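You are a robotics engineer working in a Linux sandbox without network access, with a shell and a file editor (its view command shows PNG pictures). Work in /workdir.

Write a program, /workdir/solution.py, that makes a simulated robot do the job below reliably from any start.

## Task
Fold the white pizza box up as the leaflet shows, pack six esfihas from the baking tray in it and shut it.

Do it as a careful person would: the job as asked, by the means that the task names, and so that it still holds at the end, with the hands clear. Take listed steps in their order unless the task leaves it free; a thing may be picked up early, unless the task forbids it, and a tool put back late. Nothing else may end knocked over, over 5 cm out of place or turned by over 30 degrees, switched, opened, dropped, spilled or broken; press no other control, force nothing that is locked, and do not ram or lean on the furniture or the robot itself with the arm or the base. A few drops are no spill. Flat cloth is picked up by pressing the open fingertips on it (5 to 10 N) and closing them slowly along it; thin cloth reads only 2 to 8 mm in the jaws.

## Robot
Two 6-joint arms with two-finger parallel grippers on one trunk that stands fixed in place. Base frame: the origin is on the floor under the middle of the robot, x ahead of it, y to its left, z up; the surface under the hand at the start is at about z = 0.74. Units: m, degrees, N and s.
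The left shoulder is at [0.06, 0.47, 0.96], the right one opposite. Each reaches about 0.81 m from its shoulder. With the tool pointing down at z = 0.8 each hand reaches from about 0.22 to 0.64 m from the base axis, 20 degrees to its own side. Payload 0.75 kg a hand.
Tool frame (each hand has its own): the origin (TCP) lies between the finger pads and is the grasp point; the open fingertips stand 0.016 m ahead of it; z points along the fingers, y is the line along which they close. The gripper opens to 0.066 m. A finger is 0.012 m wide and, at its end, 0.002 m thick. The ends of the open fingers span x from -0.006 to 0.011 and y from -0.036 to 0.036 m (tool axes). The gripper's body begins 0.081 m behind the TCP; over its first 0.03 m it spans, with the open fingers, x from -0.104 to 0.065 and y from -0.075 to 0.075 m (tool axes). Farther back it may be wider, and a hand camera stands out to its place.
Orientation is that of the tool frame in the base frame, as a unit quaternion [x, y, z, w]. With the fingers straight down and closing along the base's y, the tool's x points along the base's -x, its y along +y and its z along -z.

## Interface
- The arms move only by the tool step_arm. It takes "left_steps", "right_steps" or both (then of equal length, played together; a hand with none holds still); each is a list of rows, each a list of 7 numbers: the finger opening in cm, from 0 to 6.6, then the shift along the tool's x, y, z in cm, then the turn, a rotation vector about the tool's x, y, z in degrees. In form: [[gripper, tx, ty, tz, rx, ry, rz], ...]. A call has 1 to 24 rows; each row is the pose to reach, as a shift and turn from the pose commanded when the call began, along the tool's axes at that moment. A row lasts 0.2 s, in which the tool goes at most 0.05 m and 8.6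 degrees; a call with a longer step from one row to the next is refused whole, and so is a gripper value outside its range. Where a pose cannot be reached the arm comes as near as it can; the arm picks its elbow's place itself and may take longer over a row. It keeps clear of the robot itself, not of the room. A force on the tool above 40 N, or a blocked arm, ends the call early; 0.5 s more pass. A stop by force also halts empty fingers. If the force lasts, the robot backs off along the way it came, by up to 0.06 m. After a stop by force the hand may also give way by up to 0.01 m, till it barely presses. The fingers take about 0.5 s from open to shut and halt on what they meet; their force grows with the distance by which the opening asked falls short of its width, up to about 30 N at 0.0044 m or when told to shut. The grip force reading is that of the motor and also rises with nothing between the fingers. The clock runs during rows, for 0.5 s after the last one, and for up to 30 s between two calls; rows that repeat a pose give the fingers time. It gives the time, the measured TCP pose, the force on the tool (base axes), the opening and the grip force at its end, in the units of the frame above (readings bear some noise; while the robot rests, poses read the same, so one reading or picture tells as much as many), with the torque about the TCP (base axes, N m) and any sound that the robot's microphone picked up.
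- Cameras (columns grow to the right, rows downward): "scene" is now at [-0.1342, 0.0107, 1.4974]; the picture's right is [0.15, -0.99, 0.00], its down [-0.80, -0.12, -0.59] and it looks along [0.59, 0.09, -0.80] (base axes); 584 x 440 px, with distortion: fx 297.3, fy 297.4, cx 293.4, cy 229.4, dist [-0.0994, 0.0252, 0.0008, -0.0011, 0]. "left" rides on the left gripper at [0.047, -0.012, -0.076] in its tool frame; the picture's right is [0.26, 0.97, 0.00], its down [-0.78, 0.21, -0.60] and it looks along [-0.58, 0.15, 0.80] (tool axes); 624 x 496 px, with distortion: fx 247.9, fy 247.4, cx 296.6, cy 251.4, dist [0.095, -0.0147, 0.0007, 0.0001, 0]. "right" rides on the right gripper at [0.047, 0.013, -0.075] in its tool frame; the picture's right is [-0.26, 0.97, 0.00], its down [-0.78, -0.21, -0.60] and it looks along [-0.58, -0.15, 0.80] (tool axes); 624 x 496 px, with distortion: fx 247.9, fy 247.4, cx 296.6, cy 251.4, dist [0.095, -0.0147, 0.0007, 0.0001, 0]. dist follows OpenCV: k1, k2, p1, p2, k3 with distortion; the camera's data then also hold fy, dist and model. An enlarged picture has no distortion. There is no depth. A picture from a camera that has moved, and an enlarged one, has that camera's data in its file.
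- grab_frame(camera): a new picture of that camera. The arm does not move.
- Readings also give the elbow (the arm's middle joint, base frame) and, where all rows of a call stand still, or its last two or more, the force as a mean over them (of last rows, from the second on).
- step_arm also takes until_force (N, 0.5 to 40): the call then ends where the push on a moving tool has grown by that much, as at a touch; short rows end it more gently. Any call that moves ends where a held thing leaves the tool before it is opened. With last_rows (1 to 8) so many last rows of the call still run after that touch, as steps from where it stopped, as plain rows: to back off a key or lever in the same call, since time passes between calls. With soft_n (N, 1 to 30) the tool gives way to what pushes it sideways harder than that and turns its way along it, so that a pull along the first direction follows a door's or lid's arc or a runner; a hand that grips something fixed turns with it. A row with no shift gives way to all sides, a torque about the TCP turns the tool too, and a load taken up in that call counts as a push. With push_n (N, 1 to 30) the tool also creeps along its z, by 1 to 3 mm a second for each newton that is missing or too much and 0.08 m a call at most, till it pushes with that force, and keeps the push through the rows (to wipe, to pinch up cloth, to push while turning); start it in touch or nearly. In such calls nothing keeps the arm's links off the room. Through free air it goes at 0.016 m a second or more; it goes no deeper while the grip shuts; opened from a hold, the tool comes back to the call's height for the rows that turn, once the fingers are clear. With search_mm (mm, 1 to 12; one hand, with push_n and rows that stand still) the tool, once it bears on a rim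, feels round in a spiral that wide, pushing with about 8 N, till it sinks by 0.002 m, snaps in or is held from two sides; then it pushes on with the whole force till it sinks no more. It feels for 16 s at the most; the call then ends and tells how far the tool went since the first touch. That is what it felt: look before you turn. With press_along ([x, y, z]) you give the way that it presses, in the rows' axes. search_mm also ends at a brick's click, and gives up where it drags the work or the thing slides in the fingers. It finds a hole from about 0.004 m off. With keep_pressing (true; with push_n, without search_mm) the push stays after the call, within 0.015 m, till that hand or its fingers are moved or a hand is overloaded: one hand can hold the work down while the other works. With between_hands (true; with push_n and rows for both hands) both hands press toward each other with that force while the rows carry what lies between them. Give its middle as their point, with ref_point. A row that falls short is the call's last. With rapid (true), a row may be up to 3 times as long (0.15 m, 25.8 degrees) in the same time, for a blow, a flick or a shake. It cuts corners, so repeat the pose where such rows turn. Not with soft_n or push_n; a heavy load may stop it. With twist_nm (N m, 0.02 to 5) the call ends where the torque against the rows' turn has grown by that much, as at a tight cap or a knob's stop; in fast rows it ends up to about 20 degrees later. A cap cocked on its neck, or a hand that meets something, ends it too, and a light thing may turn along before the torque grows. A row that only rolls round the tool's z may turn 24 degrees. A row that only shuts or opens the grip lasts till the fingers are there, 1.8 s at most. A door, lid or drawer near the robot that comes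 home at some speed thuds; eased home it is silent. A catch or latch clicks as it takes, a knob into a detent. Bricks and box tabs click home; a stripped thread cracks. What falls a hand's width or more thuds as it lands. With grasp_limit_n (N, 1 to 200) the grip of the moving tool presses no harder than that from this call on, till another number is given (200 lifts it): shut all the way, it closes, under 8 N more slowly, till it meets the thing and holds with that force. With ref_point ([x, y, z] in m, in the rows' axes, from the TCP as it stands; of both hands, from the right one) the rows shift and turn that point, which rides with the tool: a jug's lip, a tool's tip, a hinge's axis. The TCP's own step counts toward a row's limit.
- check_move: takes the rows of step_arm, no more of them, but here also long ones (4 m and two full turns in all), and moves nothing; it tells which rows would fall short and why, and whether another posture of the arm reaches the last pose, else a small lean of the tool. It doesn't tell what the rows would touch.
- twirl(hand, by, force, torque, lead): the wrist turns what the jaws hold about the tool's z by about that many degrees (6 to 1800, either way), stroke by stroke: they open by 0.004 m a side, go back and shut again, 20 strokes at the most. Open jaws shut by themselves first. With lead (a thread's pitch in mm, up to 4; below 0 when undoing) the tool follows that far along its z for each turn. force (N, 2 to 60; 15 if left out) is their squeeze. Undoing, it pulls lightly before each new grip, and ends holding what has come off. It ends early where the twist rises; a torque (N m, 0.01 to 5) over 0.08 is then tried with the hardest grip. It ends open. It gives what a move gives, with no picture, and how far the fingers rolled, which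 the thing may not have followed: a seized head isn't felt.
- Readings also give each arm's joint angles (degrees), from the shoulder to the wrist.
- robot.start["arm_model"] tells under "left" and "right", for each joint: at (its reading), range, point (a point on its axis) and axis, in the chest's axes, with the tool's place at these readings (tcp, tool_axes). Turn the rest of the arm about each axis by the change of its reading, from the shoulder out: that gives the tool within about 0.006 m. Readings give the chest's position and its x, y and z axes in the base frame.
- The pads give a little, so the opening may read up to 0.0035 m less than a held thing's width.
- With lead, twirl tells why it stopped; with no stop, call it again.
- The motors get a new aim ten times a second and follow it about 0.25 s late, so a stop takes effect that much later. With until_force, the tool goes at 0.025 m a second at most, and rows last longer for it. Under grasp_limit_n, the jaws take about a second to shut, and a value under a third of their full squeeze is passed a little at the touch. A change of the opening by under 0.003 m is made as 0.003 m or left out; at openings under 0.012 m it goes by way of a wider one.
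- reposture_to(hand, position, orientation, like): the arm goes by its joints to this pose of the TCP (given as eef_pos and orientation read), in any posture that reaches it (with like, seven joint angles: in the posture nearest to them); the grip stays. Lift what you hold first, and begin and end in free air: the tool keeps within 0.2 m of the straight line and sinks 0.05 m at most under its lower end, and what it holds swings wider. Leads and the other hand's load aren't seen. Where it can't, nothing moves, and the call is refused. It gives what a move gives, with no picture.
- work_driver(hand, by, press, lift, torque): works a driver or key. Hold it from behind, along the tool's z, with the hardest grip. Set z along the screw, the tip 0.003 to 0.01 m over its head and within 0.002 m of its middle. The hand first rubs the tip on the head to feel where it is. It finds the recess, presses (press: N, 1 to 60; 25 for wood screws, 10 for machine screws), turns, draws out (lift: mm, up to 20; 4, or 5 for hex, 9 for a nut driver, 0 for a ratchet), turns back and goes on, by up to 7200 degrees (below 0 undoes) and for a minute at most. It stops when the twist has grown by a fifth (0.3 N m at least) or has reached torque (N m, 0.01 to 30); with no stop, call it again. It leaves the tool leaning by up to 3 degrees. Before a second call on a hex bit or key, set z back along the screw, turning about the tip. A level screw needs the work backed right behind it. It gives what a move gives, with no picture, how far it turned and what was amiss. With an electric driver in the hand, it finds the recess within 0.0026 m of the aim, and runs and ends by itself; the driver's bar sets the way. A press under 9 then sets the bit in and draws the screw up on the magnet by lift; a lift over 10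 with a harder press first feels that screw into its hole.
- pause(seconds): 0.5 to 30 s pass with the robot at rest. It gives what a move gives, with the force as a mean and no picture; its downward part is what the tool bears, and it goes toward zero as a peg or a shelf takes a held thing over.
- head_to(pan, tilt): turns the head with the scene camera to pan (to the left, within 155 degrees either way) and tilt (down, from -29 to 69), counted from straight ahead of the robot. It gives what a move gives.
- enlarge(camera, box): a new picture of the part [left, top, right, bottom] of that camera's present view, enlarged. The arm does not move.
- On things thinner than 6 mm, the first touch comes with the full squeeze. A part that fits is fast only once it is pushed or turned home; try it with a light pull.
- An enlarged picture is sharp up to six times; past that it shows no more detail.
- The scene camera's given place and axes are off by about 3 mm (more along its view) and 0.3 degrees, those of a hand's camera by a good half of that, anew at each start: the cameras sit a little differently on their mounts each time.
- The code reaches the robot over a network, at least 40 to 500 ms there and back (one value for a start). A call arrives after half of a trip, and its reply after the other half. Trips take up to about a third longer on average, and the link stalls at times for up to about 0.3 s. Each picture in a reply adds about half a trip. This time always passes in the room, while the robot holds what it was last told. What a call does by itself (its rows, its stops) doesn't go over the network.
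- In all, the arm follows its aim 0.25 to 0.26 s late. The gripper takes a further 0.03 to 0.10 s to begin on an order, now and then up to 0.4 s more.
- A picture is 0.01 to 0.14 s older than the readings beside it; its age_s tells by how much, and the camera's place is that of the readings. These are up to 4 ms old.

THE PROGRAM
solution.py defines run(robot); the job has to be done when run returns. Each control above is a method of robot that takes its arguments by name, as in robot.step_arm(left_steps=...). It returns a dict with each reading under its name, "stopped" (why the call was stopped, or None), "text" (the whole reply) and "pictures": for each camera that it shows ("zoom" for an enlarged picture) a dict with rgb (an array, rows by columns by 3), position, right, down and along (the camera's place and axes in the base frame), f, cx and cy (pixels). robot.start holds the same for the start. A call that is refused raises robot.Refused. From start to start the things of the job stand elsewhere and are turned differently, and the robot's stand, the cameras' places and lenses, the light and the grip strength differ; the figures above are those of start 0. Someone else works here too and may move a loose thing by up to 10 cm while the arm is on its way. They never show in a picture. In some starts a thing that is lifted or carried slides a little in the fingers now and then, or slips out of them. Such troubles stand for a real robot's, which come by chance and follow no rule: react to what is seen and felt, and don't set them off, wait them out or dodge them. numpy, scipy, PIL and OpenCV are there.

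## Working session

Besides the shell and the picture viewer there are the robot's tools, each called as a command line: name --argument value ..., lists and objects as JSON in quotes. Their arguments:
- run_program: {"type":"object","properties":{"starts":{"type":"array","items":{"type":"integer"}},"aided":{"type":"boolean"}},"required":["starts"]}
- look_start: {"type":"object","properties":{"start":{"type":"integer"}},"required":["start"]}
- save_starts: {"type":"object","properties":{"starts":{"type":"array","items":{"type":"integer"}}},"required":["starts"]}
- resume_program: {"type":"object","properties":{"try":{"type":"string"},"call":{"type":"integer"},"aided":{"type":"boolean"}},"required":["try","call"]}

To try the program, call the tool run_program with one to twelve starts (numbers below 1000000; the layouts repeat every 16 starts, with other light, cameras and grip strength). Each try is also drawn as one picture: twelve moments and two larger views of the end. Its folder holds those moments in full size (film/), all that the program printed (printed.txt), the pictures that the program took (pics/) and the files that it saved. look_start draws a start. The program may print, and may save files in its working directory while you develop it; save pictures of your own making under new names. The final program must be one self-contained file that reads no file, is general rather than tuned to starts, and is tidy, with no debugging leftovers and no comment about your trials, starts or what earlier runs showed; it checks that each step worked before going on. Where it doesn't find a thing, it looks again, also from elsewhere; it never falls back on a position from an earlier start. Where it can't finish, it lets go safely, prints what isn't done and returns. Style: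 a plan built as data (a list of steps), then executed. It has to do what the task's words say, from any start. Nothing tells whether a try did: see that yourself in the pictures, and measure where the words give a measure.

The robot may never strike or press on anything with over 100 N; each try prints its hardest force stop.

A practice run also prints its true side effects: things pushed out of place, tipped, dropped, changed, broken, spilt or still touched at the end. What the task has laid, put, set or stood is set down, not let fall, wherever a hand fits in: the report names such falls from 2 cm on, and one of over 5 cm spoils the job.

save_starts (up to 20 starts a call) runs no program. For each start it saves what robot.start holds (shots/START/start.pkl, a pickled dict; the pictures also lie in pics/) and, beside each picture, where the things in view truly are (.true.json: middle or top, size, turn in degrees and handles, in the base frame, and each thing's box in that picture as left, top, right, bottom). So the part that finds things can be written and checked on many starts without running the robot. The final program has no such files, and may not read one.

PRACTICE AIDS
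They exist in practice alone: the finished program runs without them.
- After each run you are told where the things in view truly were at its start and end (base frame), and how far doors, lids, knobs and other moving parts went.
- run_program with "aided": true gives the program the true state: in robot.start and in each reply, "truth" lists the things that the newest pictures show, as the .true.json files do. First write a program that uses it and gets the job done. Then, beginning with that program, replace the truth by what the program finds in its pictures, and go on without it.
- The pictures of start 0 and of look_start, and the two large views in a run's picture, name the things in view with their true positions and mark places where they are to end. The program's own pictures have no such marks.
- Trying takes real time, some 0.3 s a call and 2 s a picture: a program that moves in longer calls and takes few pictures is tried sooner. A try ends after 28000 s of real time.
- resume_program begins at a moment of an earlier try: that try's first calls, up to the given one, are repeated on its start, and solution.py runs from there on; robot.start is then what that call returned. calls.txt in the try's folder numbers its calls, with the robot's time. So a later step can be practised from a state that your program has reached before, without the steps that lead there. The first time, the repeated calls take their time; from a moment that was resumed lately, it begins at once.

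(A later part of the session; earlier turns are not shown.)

```bash
cd /workdir/src; cat f_cell.py h_move.py p_plan.py
```

```text
# ---------------------------------------------------------------- looking and making room

PLACES = np.array(list(product(range(250, 521, 10), range(-40, 641, 20), range(-50, 51, 5))), float)


class Cell:
    """The robot's arms, and what is known of the room and the box."""

    def __init__(self, robot):
        self.robot, self.reply, self.clicks, self.locked = robot, robot.start, 0, False
        self.room, self.box, self.packed = Room(), None, []
        self.focus, self.outcomes = None, []  # the crease being worked, and the angles that this may leave
        self.left, self.right = Arm(self, 'left'), Arm(self, 'right')

    def call(self, control, **arguments):
        try:
            self.reply = getattr(self.robot, control)(**arguments)
        except self.robot.Refused as refusal:
            raise Retry(str(refusal))
        self.clicks += len(re.findall(r'\bclick\b', self.reply['text']))
        return self.reply

    def ceiling(self):
        """The height above which a hand is clear of the box."""
        boxes = [self.box.bent(outcome) for outcome in self.outcomes + [{}]] if self.box else []
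        return max([90] + [box.rim()[:, 2].max() - TABLE + 15 for box in boxes])

    def overview(self):
        """A picture of the whole table, with both arms out of the way."""
        self.right.park()
        self.left.park()
        self.call('head_to', pan=15, tilt=50)
        return View(self.robot.grab_frame(camera='scene')['pictures']['scene'])

    def esfihas_outside(self, view):
        return [e for e in find_esfihas(view, (450, -120), 330) if abs(self.box.to_box(e)[:2]).max() > 110]

    def survey(self):
        """Find the box, the tray and the free part of the table from above."""
        view = self.overview()
        guesses = [Box((400, 220, 0), self.box and self.box.bent(outcome).angles) for outcome in self.outcomes + [{}]]
        found = [refine([view], search_place(view, box, 260, 45, 12), FIXED, (5, 3, 2, 2)) for box in guesses]
        box = max(found, key=lambda box: agreement([view], box))
        expect(agreement([view], box) > 0.35, 'the box is not seen')
        self.box = box
        esfihas = self.esfihas_outside(view)
        if len(esfihas) > 3:
            self.room.survey(view, box, esfihas)

    def measure(self, arm, count):
        """Measure an arm's errors from pictures of the box, taken in postures as unlike as can be."""
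        choices = [choice for spot in product((-90, 90), (-120, 120, 320), [0])
                   for choice in arm.viewpoints(self.box.to_world(spot), 230, (-25, 0, 20, 40))]
        expect(len(choices) >= count, 'the hand cannot get a view of the box')
        joints = np.array([arm.solve(pose.point, pose.axes, posture) for pose, posture in choices])
        joints *= [3, 3, 2, 0.6, 1, 0.6]
        nearest, views = -np.linalg.norm(joints - np.median(joints, 0), axis=1), []
        arm.error[:] = 0
        for index in range(count + 3):
            pick = nearest.argmax()
            distance = np.linalg.norm(joints - joints[pick], axis=1)
            nearest = np.minimum(nearest, distance) if index else distance
            arm.go(*choices[pick])
            view = arm.view()
            if align_camera(view, self.box):
                views.append(view)
                expect(arm.fit(views) < 8, 'the box has moved')
            if len(views) == count:
                return views
        raise Retry('the box is not seen')

    def start(self):
        """Find the box, and measure the left arm by pictures of it and a touch on it."""
        self.survey()
        arm, views = self.left, self.measure(self.left, 8)
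        spots = [Pose(self.box.to_world((u, v, CARD)), about(2, azimuth) @ about(1, 180), 40)
                 for u, v, azimuth in product((0, -60, 60), (0, 60), (0, -45))]
        spot = max(spots, key=lambda pose: min(12, arm.margin(*stack([pose]), BENT)))
        arm.go(spot.above(40), BENT)
        arm.touch(spot, 2)
        arm.fit(views, touched=arm.joints())
        arm.path([spot.above(40)])
        arm.measured = True

    def peer(self, arm, target, sight, distance):
        """A picture from the viewpoint that looks at the target most nearly along this line of sight."""
        def cost(choice):
            pose, posture = choice
            line = unit(target - pose.point - pose.axes @ (CAMERA - TIP))
            travel = abs(arm.solve(pose.point, pose.axes, posture) - arm.joints()).max()
            return travel / 10 + arccos(line @ sight) + arccos(line @ pose.axes @ SIGHT) / 2

        inward = unit((SHOULDER[arm.side] - target) * [1, 1, 0])
        choices = [choice for inset in (0, 60, 120)
                   for choice in arm.viewpoints(target + inset * inward, distance, (-25, -5, 15, 35))]
        expect(choices, 'the hand cannot get a view')
        arm.go(*min(choices, key=cost))
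        return arm.view()

    def look(self):
        """Match the box anew, from two sides if a crease has been worked, and see what lies in it."""
        spot, out = (self.focus.spot * [1, 1, 0], self.focus.out) if self.focus else (0 * UP, np.array([0.0, -1, 0]))
        self.right.park()
        for attempt in range(3):
            views = [self.peer(self.left, self.box.to_world(spot + 10 * UP), -cs(slant) @ [UP, self.box.axes @ out],
                               self.ceiling() + 140 + 40 * attempt)
                     for slant in ((25, -35) if self.outcomes or attempt else (0,))]
            box = locate(views, self.box, self.outcomes)
            if box:
                self.box, self.focus, self.outcomes = box, None, []
                seen = [box.to_box(e)[:2] for e in find_esfihas(views[0], box.origin, 140)]
                self.packed = [e for e in seen if abs(e).max() < 100]
                return
            if attempt:
                self.survey()
        raise Retry('the box is not seen')

    def confirm(self, arm):
        """Whether a picture from where this hand is shows the box in its place; if so, the place is made finer."""
        view = arm.view()
        box = refine([view], self.box, GIVE / 2, (10, 6, 3, 2), leeway=(2, 2, 0.5))
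        if agreement([view], box) > 0.5:
            self.box = box
        return self.box is box

    def approach(self, crease, hover, posture, outcomes):
        """Bring the left hand over its work, and make sure from there that the box is still in place."""
        self.left.go(hover(), posture)
        if not self.confirm(self.left):
            before, self.focus = self.box.place, crease
            self.look()
            expect(abs(self.box.place - before).max() < 3, 'the box has moved')
            self.left.go(hover(), posture)
        self.focus, self.outcomes = crease if outcomes else None, outcomes

    def margins(self, arm, poses, posture, places):
        """The room that the arm would have for these poses with the box at each of these places."""
        points, axes = stack(poses)
        spin = about(2, places[:, 2] - self.box.place[2])
        points = (points - self.box.origin) @ np.swapaxes(spin, 1, 2) + TABLE * UP
        return arm.margin(points + np.c_[places[:, :2], 0 * places[:, 0]][:, None], spin[:, None] @ axes, posture)

    def room_for(self, paths, places):
        """The left arm's room at each of these places for the best of these paths, in its better posture."""
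        return np.max([self.margins(self.left, path, p, places) for path in paths for p in (BENT, FLIPPED)], 0)

    def here(self):
        return self.box.place[None]

    def free_places(self):
        return PLACES[self.room.for_box(self.box, PLACES) > 0]

    def require(self, room_at):
        """Raise Misplaced if a move has too little room here, by this function of places, and more elsewhere."""
        here = room_at(self.here())[0]
        if here < 1:
            places = self.free_places()
            there = room_at(places)
            if there.max() > here + 4 or here < -6:
                raise Misplaced(places, there)

    def choose(self, options, poses):
        """The option and posture that leave the left arm most room for its poses."""
        pairs = list(product(options, (BENT, FLIPPED)))
        rooms = [self.margins(self.left, poses(option), posture, self.here())[0] for option, posture in pairs]
        return pairs[np.argmax(np.minimum(rooms, 12) - 0.2 * np.arange(len(pairs)))]

    def begin(self, options, poses, outcomes, movable=True, rises=False):
        """Choose among creases for a move with these poses, and bring the hand to the first pose."""
        if movable:
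            self.require(lambda places: np.minimum(self.room_for(map(poses, options), places),
                                                   self.room.for_box(self.box, places, rises) + 25 * (not rises)))
        crease, posture = self.choose(options, poses)
        self.approach(crease, lambda: poses(crease)[0], posture, outcomes)
        return crease
# ---------------------------------------------------------------- moving the box

EARS = [name for name in NAMES if name.endswith('ear')]
EFFORT = np.array([1, 1, 3]) / 100  # of a change of place


def grip_on(crease):
    """The poses that take the box by this flap; the last one pinches it."""
    angle = crease.cell.box[crease.name]
    if angle >= 60:
        return [crease.astride(angle, 70, 32), crease.astride(angle, 17, 32), crease.astride(angle, 17)]
    way, depth = crease.fork(crease.edge(), -42, 26)
    return way + [crease.astride(48, length_of(crease.name) - depth - 4)]


def handles(cell):
    """The flaps by which the box may be moved, with the poses for that and what using each costs."""
    box = cell.box
    for side in ('far side', 'near side'):
        for crease in creases(cell, side, (0, 60, -60)) * bool(box[side] > RAISED):
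            yield crease, grip_on(crease), [], 0 if box[side] >= 60 else 3
    for ear in EARS:
        for crease in ear_creases(cell, ear) * bool(box[PANELS[ear].parent] < 8):
            if box[ear] > RAISED:
                yield crease, grip_on(crease), [], 2
            else:
                yield (crease, [crease.at(64, 8, -42, 28, OUTSIDE), crease.astride(48, 24)],
                       [crease.at(60, 0, -7, OPEN, OUTSIDE), crease.at(-14, 3, 34, 58, INSIDE)], 4)


def plan_move(cell, places, room):
    """The handle, posture and place that give most room for the next move, or get nearest to such a place."""
    arm, start = cell.left, cell.box.place
    good = places[room >= min(5, room.max() - 1)]
    short = cKDTree(good * EFFORT).query(places * EFFORT)[0]
    depth = cKDTree(places[room < 1] * EFFORT).query(places * EFFORT)[0] if (room < 1).any() else 0
    worth = (0.5 * np.clip(room, 0, 12) + 8 * np.minimum(depth, 0.3) - 10 * short
             - abs(places - start) @ EFFORT - 0.03 * abs(places[:, 2]))
    now = min(0, cell.room.for_box(cell.box, cell.here())[0]) - 5
    ways = [start + share * (places - start) for share in (0.25, 0.5, 0.75, 1)]
    clear = np.all([cell.room.for_box(cell.box, way) > now for way in ways[:3]], 0)
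    clear &= abs(places - start) @ EFFORT > 0.12
    best = (-np.inf, None)
    for (crease, poses, prying, cost), posture in product(handles(cell), (BENT, FLIPPED)):
        pried = not prying or cell.room_for([prying], cell.here())[0] > -3
        if pried and cell.margins(arm, poses, posture, cell.here())[0] > -3:
            feasible = clear & np.all([cell.margins(arm, poses[-2:], posture, way) > -1 for way in ways], 0)
            scores = np.where(feasible, worth - cost, -np.inf)
            best = max(best, (scores.max(), (crease, posture, places[scores.argmax()])), key=lambda pair: pair[0])
    expect(best[1], 'the box cannot be moved')
    return best[1]


def move_box(cell, places, room):
    """Drag the box by a raised side or ear toward a place with room; with none in reach, raise an ear."""
    crease, posture, place = plan_move(cell, places, room)
    if cell.box[crease.name] <= RAISED:
        return lift_ear(cell, crease.name, movable=False)
    cell.approach(crease, lambda: grip_on(crease)[0], posture, [])
    arm, way, start, carried = cell.left, grip_on(crease), cell.box, []
    arm.path(way[1:2])
    arm.path(way[2:], step=6)
    arm.fingers(0)
    for share in np.linspace(0, 1, 8):
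        cell.box = Box(start.place + share * (place - start.place), start.angles)
        carried.append(grip_on(crease)[-1])
    arm.path([pose.above(3) for pose in carried] + carried[-1:], step=20)
    arm.path(grip_on(crease)[-2::-1], step=15)




# ---------------------------------------------------------------- the plan

Step = namedtuple('Step', 'done move arguments', defaults=[()])
Stage = namedtuple('Stage', 'title steps')
ALLOWANCE = 18  # for one step; its own move costs 3, and moving the box for it 1


def bent(goal):
    """A test for one of these creases having reached its angle."""
    return lambda cell: any(cell.box[name] >= angle for name, angle in goal.items())


def side_steps(which):
    side = which + ' side'
    return [Step(bent({side: 14}), lever_side, [side]),
            Step(bent({side: 32}), pry_side, [side]),
            Step(bent({side: 60}), bite_side, [side]),
            Step(bent({side: 78}), draw_over, [side, (0, 45, -45), 45, 162])]


def ear_steps(which):
    front, back = which + ' front ear', which + ' back ear'
    return [Step(bent({front: 70}), roll_ear, [front, 148, 36, 18, 85]),
            Step(bent({back: 81}), roll_ear, [back, 162, 40, 22, 95])]


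def wing_steps(which):
    wing = which + ' wing'
    return [Step(bent({wing: 45}), bend_tab, [wing, (260, 225, 295), 126, 75]),
            Step(bent({wing: 86}), draw_over, [wing, (260, 225, 295), 38, 173])]


PLAN = [
    Stage('find the box', [Step(lambda cell: cell.left.measured, Cell.start)]),
    Stage('fold the sides up', side_steps('far') + side_steps('near')),
    Stage('fold the four ears in', ear_steps('near') + ear_steps('far')),
    Stage('fold the front wall up and roll it over the ears', [
        Step(bent({'front wall': 9, STRIP: 34}), rock, ['front wall', 44]),
        Step(bent({STRIP: 34}), raise_strip),
        Step(bent({'front wall': 42, STRIP: 85}), raise_wall),
        Step(bent({'front wall': 82}), fold_strip),
        Step(lambda cell: cell.locked, press_strip)]),
    Stage('raise the back wall and the lid', [Step(bent({'back wall': 7}), rock, ['back wall', 46])]),
    Stage('fold the wings and the flap in', wing_steps('far') + wing_steps('near')
          + [Step(bent({'flap': 50}), bend_tab, ['flap', [0], 116, 75])]),
    Stage('pack six esfihas', [Step(lambda cell: cell.right.measured, measure_right)]
          + [Step(holds(count), pack_esfiha) for count in range(1, 7)]),
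    Stage('shut the lid', [Step(bent({LONG: 174}), shut_lid)]),
]


def attempt(cell, step):
    """Make a step's move, or move the box for it; returns what that cost of the step's allowance."""
    try:
        step.move(cell, *step.arguments)
        return 3
    except Misplaced as need:
        move_box(cell, *need.args)
        return 1


def let_go(cell):
    for arm in (cell.right, cell.left):
        with suppress(Retry):
            arm.let_go()


def work(cell, stage):
    """Go on with the first step of a stage that is not done, and look after each move; True once all are done."""
    spent, index, moved = [0] * len(stage.steps), 0, False
    while spent[index] < ALLOWANCE + 6:
        try:
            if moved and cell.left.measured:
                cell.look()
            pending = [k for k, step in enumerate(stage.steps) if not step.done(cell)]
            if not pending or spent[pending[0]] >= ALLOWANCE:
                return not pending
            index, moved = pending[0], True
            spent[index] += attempt(cell, stage.steps[index])
        except Retry as reason:
            print('again:', reason)
            spent[index] += 2
            let_go(cell)
    return False


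def run(robot):
    cell, remaining = Cell(robot), list(PLAN)
    while remaining and work(cell, remaining[0]):
        del remaining[0]
    let_go(cell)
    for arm in (cell.right, cell.left):
        with suppress(Retry):
            arm.park()
    print('not done: ' + '; '.join(stage.title for stage in remaining) if remaining else 'the box is packed and shut')
```

```bash
cd /workdir/src; cat g_fold.py
```

```text
# ---------------------------------------------------------------- folding

INSIDE, OUTSIDE = -1, 1  # the finger toward the box's middle, and the one beyond the crease
RAISED = 14  # the least angle at which a finger gets a hold on a flap
SPOTS = 0, 35, -35, 70, -70  # along a side
LENGTH = {'side': SIDE, 'front ear': 54.7, 'back ear': 49.8, 'wing': WING, 'flap': 34.5}


def length_of(name):
    return next(length for part, length in LENGTH.items() if name.endswith(part))


def sprung_back(angle):
    """Where a crease comes to rest after being bent that far."""
    return 0.6 * (angle - 13.5)


class Crease:
    """The upright plane across a crease, at one spot along it.

    In it s runs outward from the crease and z up from the table. The hand leans
    inward by a positive angle; sign tells which of its fingers is the outside one.
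    """

    def __init__(self, cell, name, along, sign):
        self.cell, self.name, self.sign = cell, name, sign
        self.out = np.array([*PANELS[name].out, 0.0])
        self.spot = np.where(self.out, [*PANELS[name].hinge, 0], [along, along, 0])

    def at(self, s, z, lean, gap, finger=0, grip=None):
        """The pose with one fingertip, or the point between the two, at (s, z)."""
        out, (cos, sin) = self.cell.box.axes @ self.out, cs(lean)
        across = out * cos + UP * sin
        point = self.cell.box.to_world(self.spot) + out * s + UP * z - finger * across * gap / 2
        return Pose(point, frame(out * sin - UP * cos, across * self.sign), gap if grip is None else grip)

    def astride(self, angle, radius, grip=0):
        """The pose with the fingers along a flap that stands at this angle."""
        return self.at(*radius * cs(angle) + (0, CARD / 2), angle - 90, grip)

    def arc(self, start, end, radius):
        return [self.astride(angle, radius) for angle in steps(start, end, 7)]

    def tip(self, finger):
        """Where a fingertip is now."""
        arm, box = self.cell.left, self.cell.box
        point, axes, _ = arm.pose()
        point = box.to_box(point + finger * self.sign * axes[:, 1] * arm.width / 2) - self.spot
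        return point @ self.out, point[2]

    def touch(self, pose, push):
        """Come down on the table or the card, and count heights from what is felt."""
        self.spot[2] += self.cell.left.touch(pose, push)

    def edge(self, name=None):
        """Where the underside of a flap's free edge is."""
        name, box = name or self.name, self.cell.box
        panel, index = PANELS[name], NAMES.index(name)
        reach = INNER if name == 'inner wall' else length_of(name)
        point = np.where(self.out, [*panel.hinge, 0], [*self.spot[:2], 0]) + self.out * reach
        R, t = box.frames()[:2]
        point = box.to_box(R[index] @ point + t[index]) - self.spot
        return np.array([point @ self.out, point[2]])

    def fork(self, edge, lean, depth):
        """Poses that bring the outside finger under a raised edge and the other over it, and how deep."""
        cos, sin = cs(-lean)
        depth = min(depth, (edge[1] - 2) / cos)
        s, z = edge - depth * np.array([sin, cos])
        gap = np.clip((edge[1] - z + 11) / sin, 28, 62)
        way = (edge[0] + 16, edge[1] + 40), (edge[0] + 14, z + 6), (edge[0] + 4, z), (s, z)
        return [self.at(*point, lean, gap, OUTSIDE) for point in way], depth


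def creases(cell, name, spots):
    return [Crease(cell, name, along, sign) for along in spots for sign in (1, -1)]


def ear_creases(cell, ear):
    return creases(cell, ear, [PANELS[ear].hinge[0]])


def slide_in(arm, way):
    """Follow the poses of a fork, slowly where it is close."""
    arm.path(way[1:2])
    arm.settle()
    arm.path(way[2:], step=6)


def pry_poses(crease, edge, top):
    return ([crease.at(edge + 7, z, -7, OPEN, OUTSIDE) for z in (60, 0)]
            + [crease.at(edge - OPEN, 3, lean, 58, INSIDE) for lean in steps(0, top, 8)])


def pry(cell, options, outcome, edge, press, squeeze, leans, bump=0, short=9, movable=True):
    """Lift a lying flap: squeeze its edge toward a fingertip pressed on the card behind it, and lean inward."""
    arm = cell.left
    crease = cell.begin(options, lambda c: pry_poses(c, edge, leans[-1]), [outcome], movable)
    arm.path([crease.at(edge + 7, 20, -7, OPEN, OUTSIDE)])
    crease.touch(crease.at(edge + 7, 0, -7, OPEN, OUTSIDE), 1)
    arm.path([crease.at(edge - bump, 0, -7, OPEN, OUTSIDE)], 2, step=4)
    arm.path([crease.at(crease.tip(OUTSIDE)[0], 0, -1.5, OPEN, OUTSIDE)], press)
    anchor = crease.tip(INSIDE)[0]
    arm.fingers(OPEN - short - 3, grasp_limit_n=squeeze)
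    for lean in leans:
        arm.path([crease.at(anchor, 3, lean, arm.width - 1, INSIDE, arm.width - short)], press, swing=4)
        if arm.read('gripper_force') < 1:
            break
    anchor, gap = crease.tip(INSIDE)[0], arm.width
    arm.goal = crease.at(anchor, 3, lean, gap, INSIDE)
    arm.path([arm.goal, crease.at(anchor, 3, lean - 10, min(OPEN, gap + 15), INSIDE)], 5, grasp_limit_n=200)
    arm.path([crease.at(anchor - 2, 12, lean - 15, OPEN, INSIDE), crease.at(anchor - 2, 60, lean / 3, OPEN, INSIDE)])


def lift_ear(cell, ear, **options):
    edge = length_of(ear) * cs(cell.box[ear])[0]
    pry(cell, ear_creases(cell, ear), {ear: 22}, edge, 16, 4, (18, 34), bump=3, **options)


def lever_side(cell, side):
    """Start a side's crease: raise one of its ears, then pry by that ear's edge."""
    ears = {-138: side.replace('side', 'front ear'), 135: side.replace('side', 'back ear')}
    first = bool(max(cell.box['near side'], cell.box['far side']) < 60)

    def room_at(spot, places):
        # Until one side stands the box is hard to move, so the place must also suit the next moves.
        pairs = zip(creases(cell, side, [spot]), creases(cell, side, [spot / 2]))
        return cell.room_for([pry_poses(crease, 40, 36) + first * ([later.astride(70, 70, 40)] + later.arc(65, 140, 7))
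                              for crease, later in pairs], places)

    def effort(spot):
        here, ear = room_at(spot, cell.here())[0], ears[spot]
        lifting = cell.room_for([pry_poses(c, length_of(ear), 34) for c in ear_creases(cell, ear)], cell.here())[0]
        moving = 0 if here > 1 else 2 - min(1, room_at(spot, cell.free_places()).max())
        return moving + (cell.box[ear] <= RAISED) * (1 + 1.5 * (lifting < 1))

    spot = min(ears, key=effort)
    if cell.box[ears[spot]] <= RAISED:
        return lift_ear(cell, ears[spot])
    cell.require(lambda places: room_at(spot, places))
    pry(cell, creases(cell, side, [spot]), {side: 20}, 40, 20, 12, (12, 24, 36), bump=1, movable=False)


def pry_side(cell, side):
    edge = cs(cell.box[side]) @ (SIDE, CARD / 2)
    pry(cell, creases(cell, side, SPOTS), {side: 40}, edge, 20, 10, (12, 24, 36, 46), short=7)


def release(arm, crease, start, angle, radius):
    """Bring a pinched flap back to where it will stay, open and draw out."""
    arm.path(crease.arc(start, angle, radius), 3, swing=8)
    arm.path([crease.astride(angle, radius, 16)])
    arm.path([crease.astride(angle, 65, 16)])


def bite_side(cell, side):
    """Take a half raised side between the fingers and turn it well past upright."""
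    arm, (cos, sin) = cell.left, cs(cell.box[side])
    inner = np.array([8 * cos - 1.5 * sin, 1.5 + 8 * sin + 1.5 * cos])
    edge = np.array([SIDE * cos + 1.5 * sin, 1.5 + SIDE * sin - 1.5 * cos])
    across, back = cs(-20), cs(70)
    gap, depth = (edge - inner) @ across, (edge - inner) @ back
    middle = inner + across * gap / 2

    def entry(crease):
        return [crease.at(*middle + back * rise, -20, gap + slack)
                for rise, slack in ((depth + 30, 18), (depth + 8, 18), (0, 12), (0, 0))]

    crease = cell.begin(creases(cell, side, SPOTS), lambda c: entry(c) + c.arc(70, 140, 7), [{side: 73}])
    slide_in(arm, entry(crease))
    arm.path([crease.astride(70, SIDE - depth)], 5, step=3)
    arm.path(crease.arc(70, 140, 7), 8, swing=8)
    release(arm, crease, 140, 78, 7)


def draw_over(cell, name, spots, anchor, top):
    """Bend a standing flap almost flat: one fingertip stands on the card inside, the other draws the flap over."""
    arm, start, length = cell.left, cell.box[name], length_of(name)
    foot, reach, leans, gaps = np.array([-anchor, 3.0]), length - 12, [], []
    for angle in np.r_[start, steps(start, top, 6)]:
        along = cs(angle)
        root = 1.5 * along[::-1] * [1, -1] + (0, 1.5) - foot
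        if angle <= 135:
            lean = min(45, 0.95 * (angle - start))
            gap = (root + length * along) @ cs(lean)
            reach = min(length - 10, (gap * cs(lean) - root) @ along)
        else:
            lean, gap = min(45, bearing(root + reach * along)), np.linalg.norm(root + reach * along)
            reach -= 0.8
        leans.append(lean)
        gaps.append(min(OPEN, gap))

    def stroke(crease):
        return [crease.at(*foot, lean, gap, INSIDE, gap - 4) for lean, gap in zip(leans, gaps)]

    outcome = {name: sprung_back(top - 6), **{ear: -3 for ear in NAMES if PANELS[ear].parent == name}}
    crease = cell.begin(creases(cell, name, spots), lambda c: [c.at(-anchor, 75, 0, OPEN, INSIDE)] + stroke(c), [outcome])
    arm.path([crease.at(-anchor, 15, 0, OPEN, INSIDE)])
    crease.touch(crease.at(*foot, 0, OPEN, INSIDE), 2)
    arm.path([crease.at(*foot, 0, OPEN, INSIDE)], 18)
    arm.path(stroke(crease), 18, swing=8)
    s, gaps = crease.tip(INSIDE)[0], np.linspace(arm.width + 4, OPEN, 8)
    arm.path([crease.at(s, 3, lean, gap, INSIDE) for lean, gap in zip((30, 35, 35, 30, 22, 14, 6, 0), gaps)], 11, swing=8)
    arm.path([crease.at(s + 4, 15, 0, OPEN, INSIDE), crease.at(s + 4, 60, 0, OPEN, INSIDE)])


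def roll_ear(cell, ear, top, radius, height, rest):
    """Pinch an ear of a standing side from above and roll it inward."""
    arm, panel, start = cell.left, PANELS[ear], cell.box[ear]
    across = np.array([np.sign(panel.hinge[0]), 0, 0])

    def at(crease, angle, height, grip):
        box, (cos, sin) = cell.box, cs(min(87, max(80, cell.box[panel.parent]) + angle / 4))
        upright, inward = across * cos + UP * sin, UP * cos - across * sin
        cos, sin = cs(angle)
        point = across * SIDE_U + crease.out * EAR_V + upright * height + (crease.out * cos + inward * sin) * radius
        return Pose(box.to_world(point + UP * CARD / 2),
                    box.axes @ frame(-upright, (inward * cos - crease.out * sin) * crease.sign), grip)

    def arc(crease, first, last):
        return [at(crease, angle, height, 0) for angle in steps(first, last, 10)]

    crease = cell.begin(creases(cell, ear, [across[0] * 80]), lambda c: [at(c, start, 70, 32)] + arc(c, start, top),
                        [{ear: sprung_back(top - 6)}])
    arm.path([at(crease, start, height, 32)])
    arm.fingers(0)
    arm.path(arc(crease, start, top), 10, swing=8)
    arm.path(arc(crease, top, rest), 5, swing=8)
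    arm.path([at(crease, rest, height, 16)])
    arm.path([at(crease, rest, 68, 16)])


def rock(cell, wall, top):
    """Start a lying wall's crease: pinch a folded ear and rock the box up on that wall."""
    arm = cell.left

    def at(crease, angle, grip=0, height=11):
        cos, sin = cs(angle)
        return crease.at(height * sin - 3.5 * cos, 1.5 + height * cos + 3.5 * sin, -angle, grip)

    def arc(crease, start, end):
        return [at(crease, angle) for angle in steps(start, end, 8)]

    crease = cell.begin(creases(cell, wall, (-76, 76)), lambda c: [c.at(0, 72, 0, 30)] + arc(c, 0, top),
                        [{wall: sprung_back(top - 10)}], rises=True)
    arm.path([crease.at(0, 17, 0, 30)])
    arm.path([at(crease, 0, 0, 15)])
    arm.path([at(crease, 0)], 8)
    arm.path(arc(crease, 0, top), 8)
    arm.path(arc(crease, top, 0), 3)
    arm.path([at(crease, 0, 20, 14)])
    arm.path([crease.at(0, 75, 0, 20)])


def bend_tab(cell, name, spots, top, rest):
    """Fork a flap of the hovering lid, pinch it and turn it up."""
    arm = cell.left

    def poses(crease):
        way, depth = crease.fork(crease.edge(), -36, 26)
        return way + crease.arc(54, top, length_of(name) - depth)

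    crease = cell.begin(creases(cell, name, spots), poses, [{name: sprung_back(top - 5)}])
    way, depth = crease.fork(crease.edge(), -36, 26)
    radius = length_of(name) - depth
    slide_in(arm, way)
    arm.path([crease.astride(54, radius)], 2, step=4)
    arm.path(crease.arc(54, top, radius), 5, swing=8)
    release(arm, crease, top, rest, radius)


# ---------------------------------------------------------------- the double front wall

STRIP = 'front wall', 'wall top', 'inner wall'


def strip_at(*angles):
    return dict(zip(STRIP, angles))


# A wall top that lies on the ears holds the sides upright.
UPRIGHT = {name: 89 for name in NAMES if name.endswith(('side', 'front ear'))}
CAUGHT, LOCKED = {**UPRIGHT, **strip_at(90, 75, 104)}, {**UPRIGHT, **strip_at(89, 89, 90)}
SPRUNG = [strip_at(50, 50, 61), strip_at(48, 50, 15), strip_at(48, 7, 47)]


def slopes(box):
    """The angles of the strip's three panels to the table."""
    return np.cumsum([box[name] for name in STRIP])


def on_strip(crease, angles, radius, grip=0):
    """The pose with the fingers along the inner wall, that far from its crease, for these slopes of the strip."""
    point = cs(np.array(angles, float)) @ (FRONT, TOP, radius) + (0, CARD / 2)
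    return crease.at(*point, angles[2] - 90, grip)


def raise_strip(cell):
    """Fork the strip's raised edge and swing the whole strip up by it."""
    arm = cell.left

    def swing(crease):
        return [on_strip(crease, (t - 28, t - 14, t), 16) for t in np.linspace(50, 105, 9)]

    crease = cell.begin(creases(cell, 'front wall', [0]), lambda c: c.fork(c.edge('inner wall'), -48, 23)[0] + swing(c),
                        [strip_at(20, 10, 10)])
    slide_in(arm, crease.fork(crease.edge('inner wall'), -48, 23)[0])
    arm.path([on_strip(crease, (20, 31, 42), 16)], step=4)
    arm.path(swing(crease), swing=8)
    arm.path([on_strip(crease, (0.8 * t - 4, 0.9 * t - 2, t), 16) for t in np.linspace(95, 42, 8)], swing=8)
    arm.path([on_strip(crease, (30, 36, 42), 16, 22)])
    arm.path([on_strip(crease, (30, 36, 42), 60, 22)])


def raise_wall(cell):
    """Slide the fingers down the strip to the front wall and turn that past upright."""
    arm, back = cell.left, cs(42)
    deep = FRONT * cs(cell.box['front wall']) + (0, CARD / 2) - back * (FRONT - 28) + 3 * cs(-48)

    def entry(crease):
        return [crease.at(*deep + back * rise, -48, gap) for rise, gap in ((95, 30), (70, 30), (30, 22), (0, 18))]

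    crease = cell.begin(creases(cell, 'front wall', [0]), lambda c: entry(c) + c.arc(42, 103, 28), [{'front wall': 49}])
    slide_in(arm, entry(crease))
    arm.path([crease.astride(42, 28)], 3, step=4)
    arm.path(crease.arc(42, 103, 28), 5, swing=8)
    arm.path(crease.arc(103, 62, 28), 2, swing=8)
    arm.path([crease.astride(62, 28, 16)])
    arm.path([crease.astride(60, 72, 18), crease.astride(60, 105, 18)])


def fold_strip(cell):
    """Fold the strip over the ears and clamp it till the tabs catch; a strip that is curled needs no rolling."""
    start = slopes(cell.box)
    if start[2] < 145:
        return roll_strip(cell, start)
    crease = cell.begin(creases(cell, 'front wall', [0]), lambda c: [curling(c, start)[0].above(45)] + curling(c, start)
                        + [c.at(-24, 4, 8, 30, INSIDE)], [CAUGHT] + SPRUNG)
    cell.left.path([curling(crease, start)[0].above(6)])
    clamp_strip(cell, crease, start)


def roll_strip(cell, start):
    """Roll the inner wall over by a pinch, and get one finger to each side of the double wall."""
    arm, wall = cell.left, min(92, 144 - cell.box['wall top'] - cell.box['inner wall'])

    def roll(crease):
        # The wall comes upright first; only then does the wall top's crease take the bend.
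        poses = []
        for share in np.linspace(0, 1, 16)[1:]:
            raised, slope = min(1, share / 0.6), start[2] + share * (160 - start[2])
            angles = start[0] + raised * (wall - start[0]), slope - cell.box['inner wall'] - 8 * raised, slope
            poses.append(on_strip(crease, angles, 18))
        return poses

    crease = cell.begin(creases(cell, 'front wall', [0]), lambda c: [on_strip(c, start, 65, 24)] + roll(c)
                        + [c.at(-29, 46, -25, 44, INSIDE), c.at(-24, 4, 8, 30, INSIDE)], [CAUGHT] + SPRUNG)
    arm.path([on_strip(crease, start, 18, 18)])
    arm.path([on_strip(crease, start, 18)])
    arm.path(roll(crease)[:9], 3, swing=8)
    arm.path(roll(crease)[9:], 7, swing=8)
    # The upper finger holds the inner wall down while the other comes out from under it and takes its place.
    s, z = crease.tip(OUTSIDE)
    way = (s, z - 1, 70, 8), (0.7 * s - 7, z - 3, 62, 18), (0.3 * s - 17, 47, 48, 28), (-24, 45, 30, 32)
    arm.path([crease.at(*pose, OUTSIDE) for pose in way], 10, step=4, swing=7)
    arm.path([crease.at(-24, 45, -24, 32, OUTSIDE)], 10, swing=7)
    expect(crease.tip(OUTSIDE)[1] < 54, 'the inner wall does not go down')
    arm.path([crease.at(-24, 45, -24, 2, OUTSIDE)], 10)
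    arm.path([crease.at(-26, 46, 25, 2, INSIDE)], 8, swing=7)
    arm.path([crease.at(-26, 46, 25, gap, INSIDE) for gap in range(8, 51, 6)], 8)
    arm.path([crease.at(-26, 46, -22, 50, INSIDE)], 8, swing=7)
    clamp_strip(cell, crease, np.array([86, 174, 188]))


def curling(crease, start):
    """Poses that curl the strip on from these slopes: one fingertip on the inner wall, the other behind the wall."""
    poses = []
    for share in np.linspace(0, 1, 7):
        wall, top, inner = start + np.minimum(1, share / np.array([0.7, 0.7, 1])) * ((90, 182, 220) - start)
        pressing = cs(np.array([wall, top, inner, inner - 90])) @ (FRONT, TOP, 21, 1.5) + (0, CARD / 2)
        span = cs(np.array([wall, wall - 90])) @ (32, 2.5 + 4 * (share == 0)) + (0, CARD / 2) - pressing
        lean = max(-45, bearing(span))
        poses.append(crease.at(*pressing, lean, span[0] / cs(lean)[0], INSIDE))
    return poses


def clamp_strip(cell, crease, start):
    """Push the inner wall down with a fingertip, then squeeze it against the front wall."""
    arm = cell.left
    arm.path(curling(crease, start), 7, step=4)
    arm.path([crease.at(-26, 16, 0, 29, INSIDE), crease.at(-26, 7, 0, 28, INSIDE),
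              crease.at(-24, 4, 0, 25, INSIDE, 22)], 5, step=4)
    expect(crease.tip(INSIDE)[1] < 10, 'the inner wall does not go down')
    # The leaning pad lifts the inner wall's edge, so that its tabs ride over the base to their slots.
    arm.path([crease.at(-24, 4, 8, 30.5, INSIDE, 27)], 4, swing=2)
    arm.path([crease.at(-17, 5, 8, 23, INSIDE, 18)], step=2)
    arm.path([crease.at(-8, 6.2, 8, 15.3, INSIDE, 5)], step=2)
    s, z = crease.tip(INSIDE)
    for squeeze in (14, 10, 7, 4):
        arm.path([crease.at(s, z - 3, 8, 10, INSIDE, 0)], 6, grasp_limit_n=squeeze)
    arm.fingers(20)
    arm.path([crease.at(-18, z + 3, 4, 34, INSIDE)], grasp_limit_n=200)
    arm.path([arm.goal.above(80)])


def press_strip(cell):
    """Press the wall top with both fingertips until the tabs click home."""
    arm = cell.left

    def at(crease, z):
        return Pose(cell.box.to_world((0, -101, z)), frame(-UP, cell.box.axes[:, 0] * crease.sign), 40)

    crease = cell.begin(creases(cell, 'front wall', [0]), lambda c: [at(c, 95), at(c, 44)], [CAUGHT] + SPRUNG)
    arm.path([at(crease, 57)])
    arm.settle()
    for push, z in ((3, 47), (7, 46), (13, 45)):
        arm.path([at(crease, z)], push)
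    arm.path([at(crease, 99)])
    if cell.clicks >= 2:
        cell.box, cell.outcomes, cell.locked = cell.box.bent(LOCKED), [], True
```

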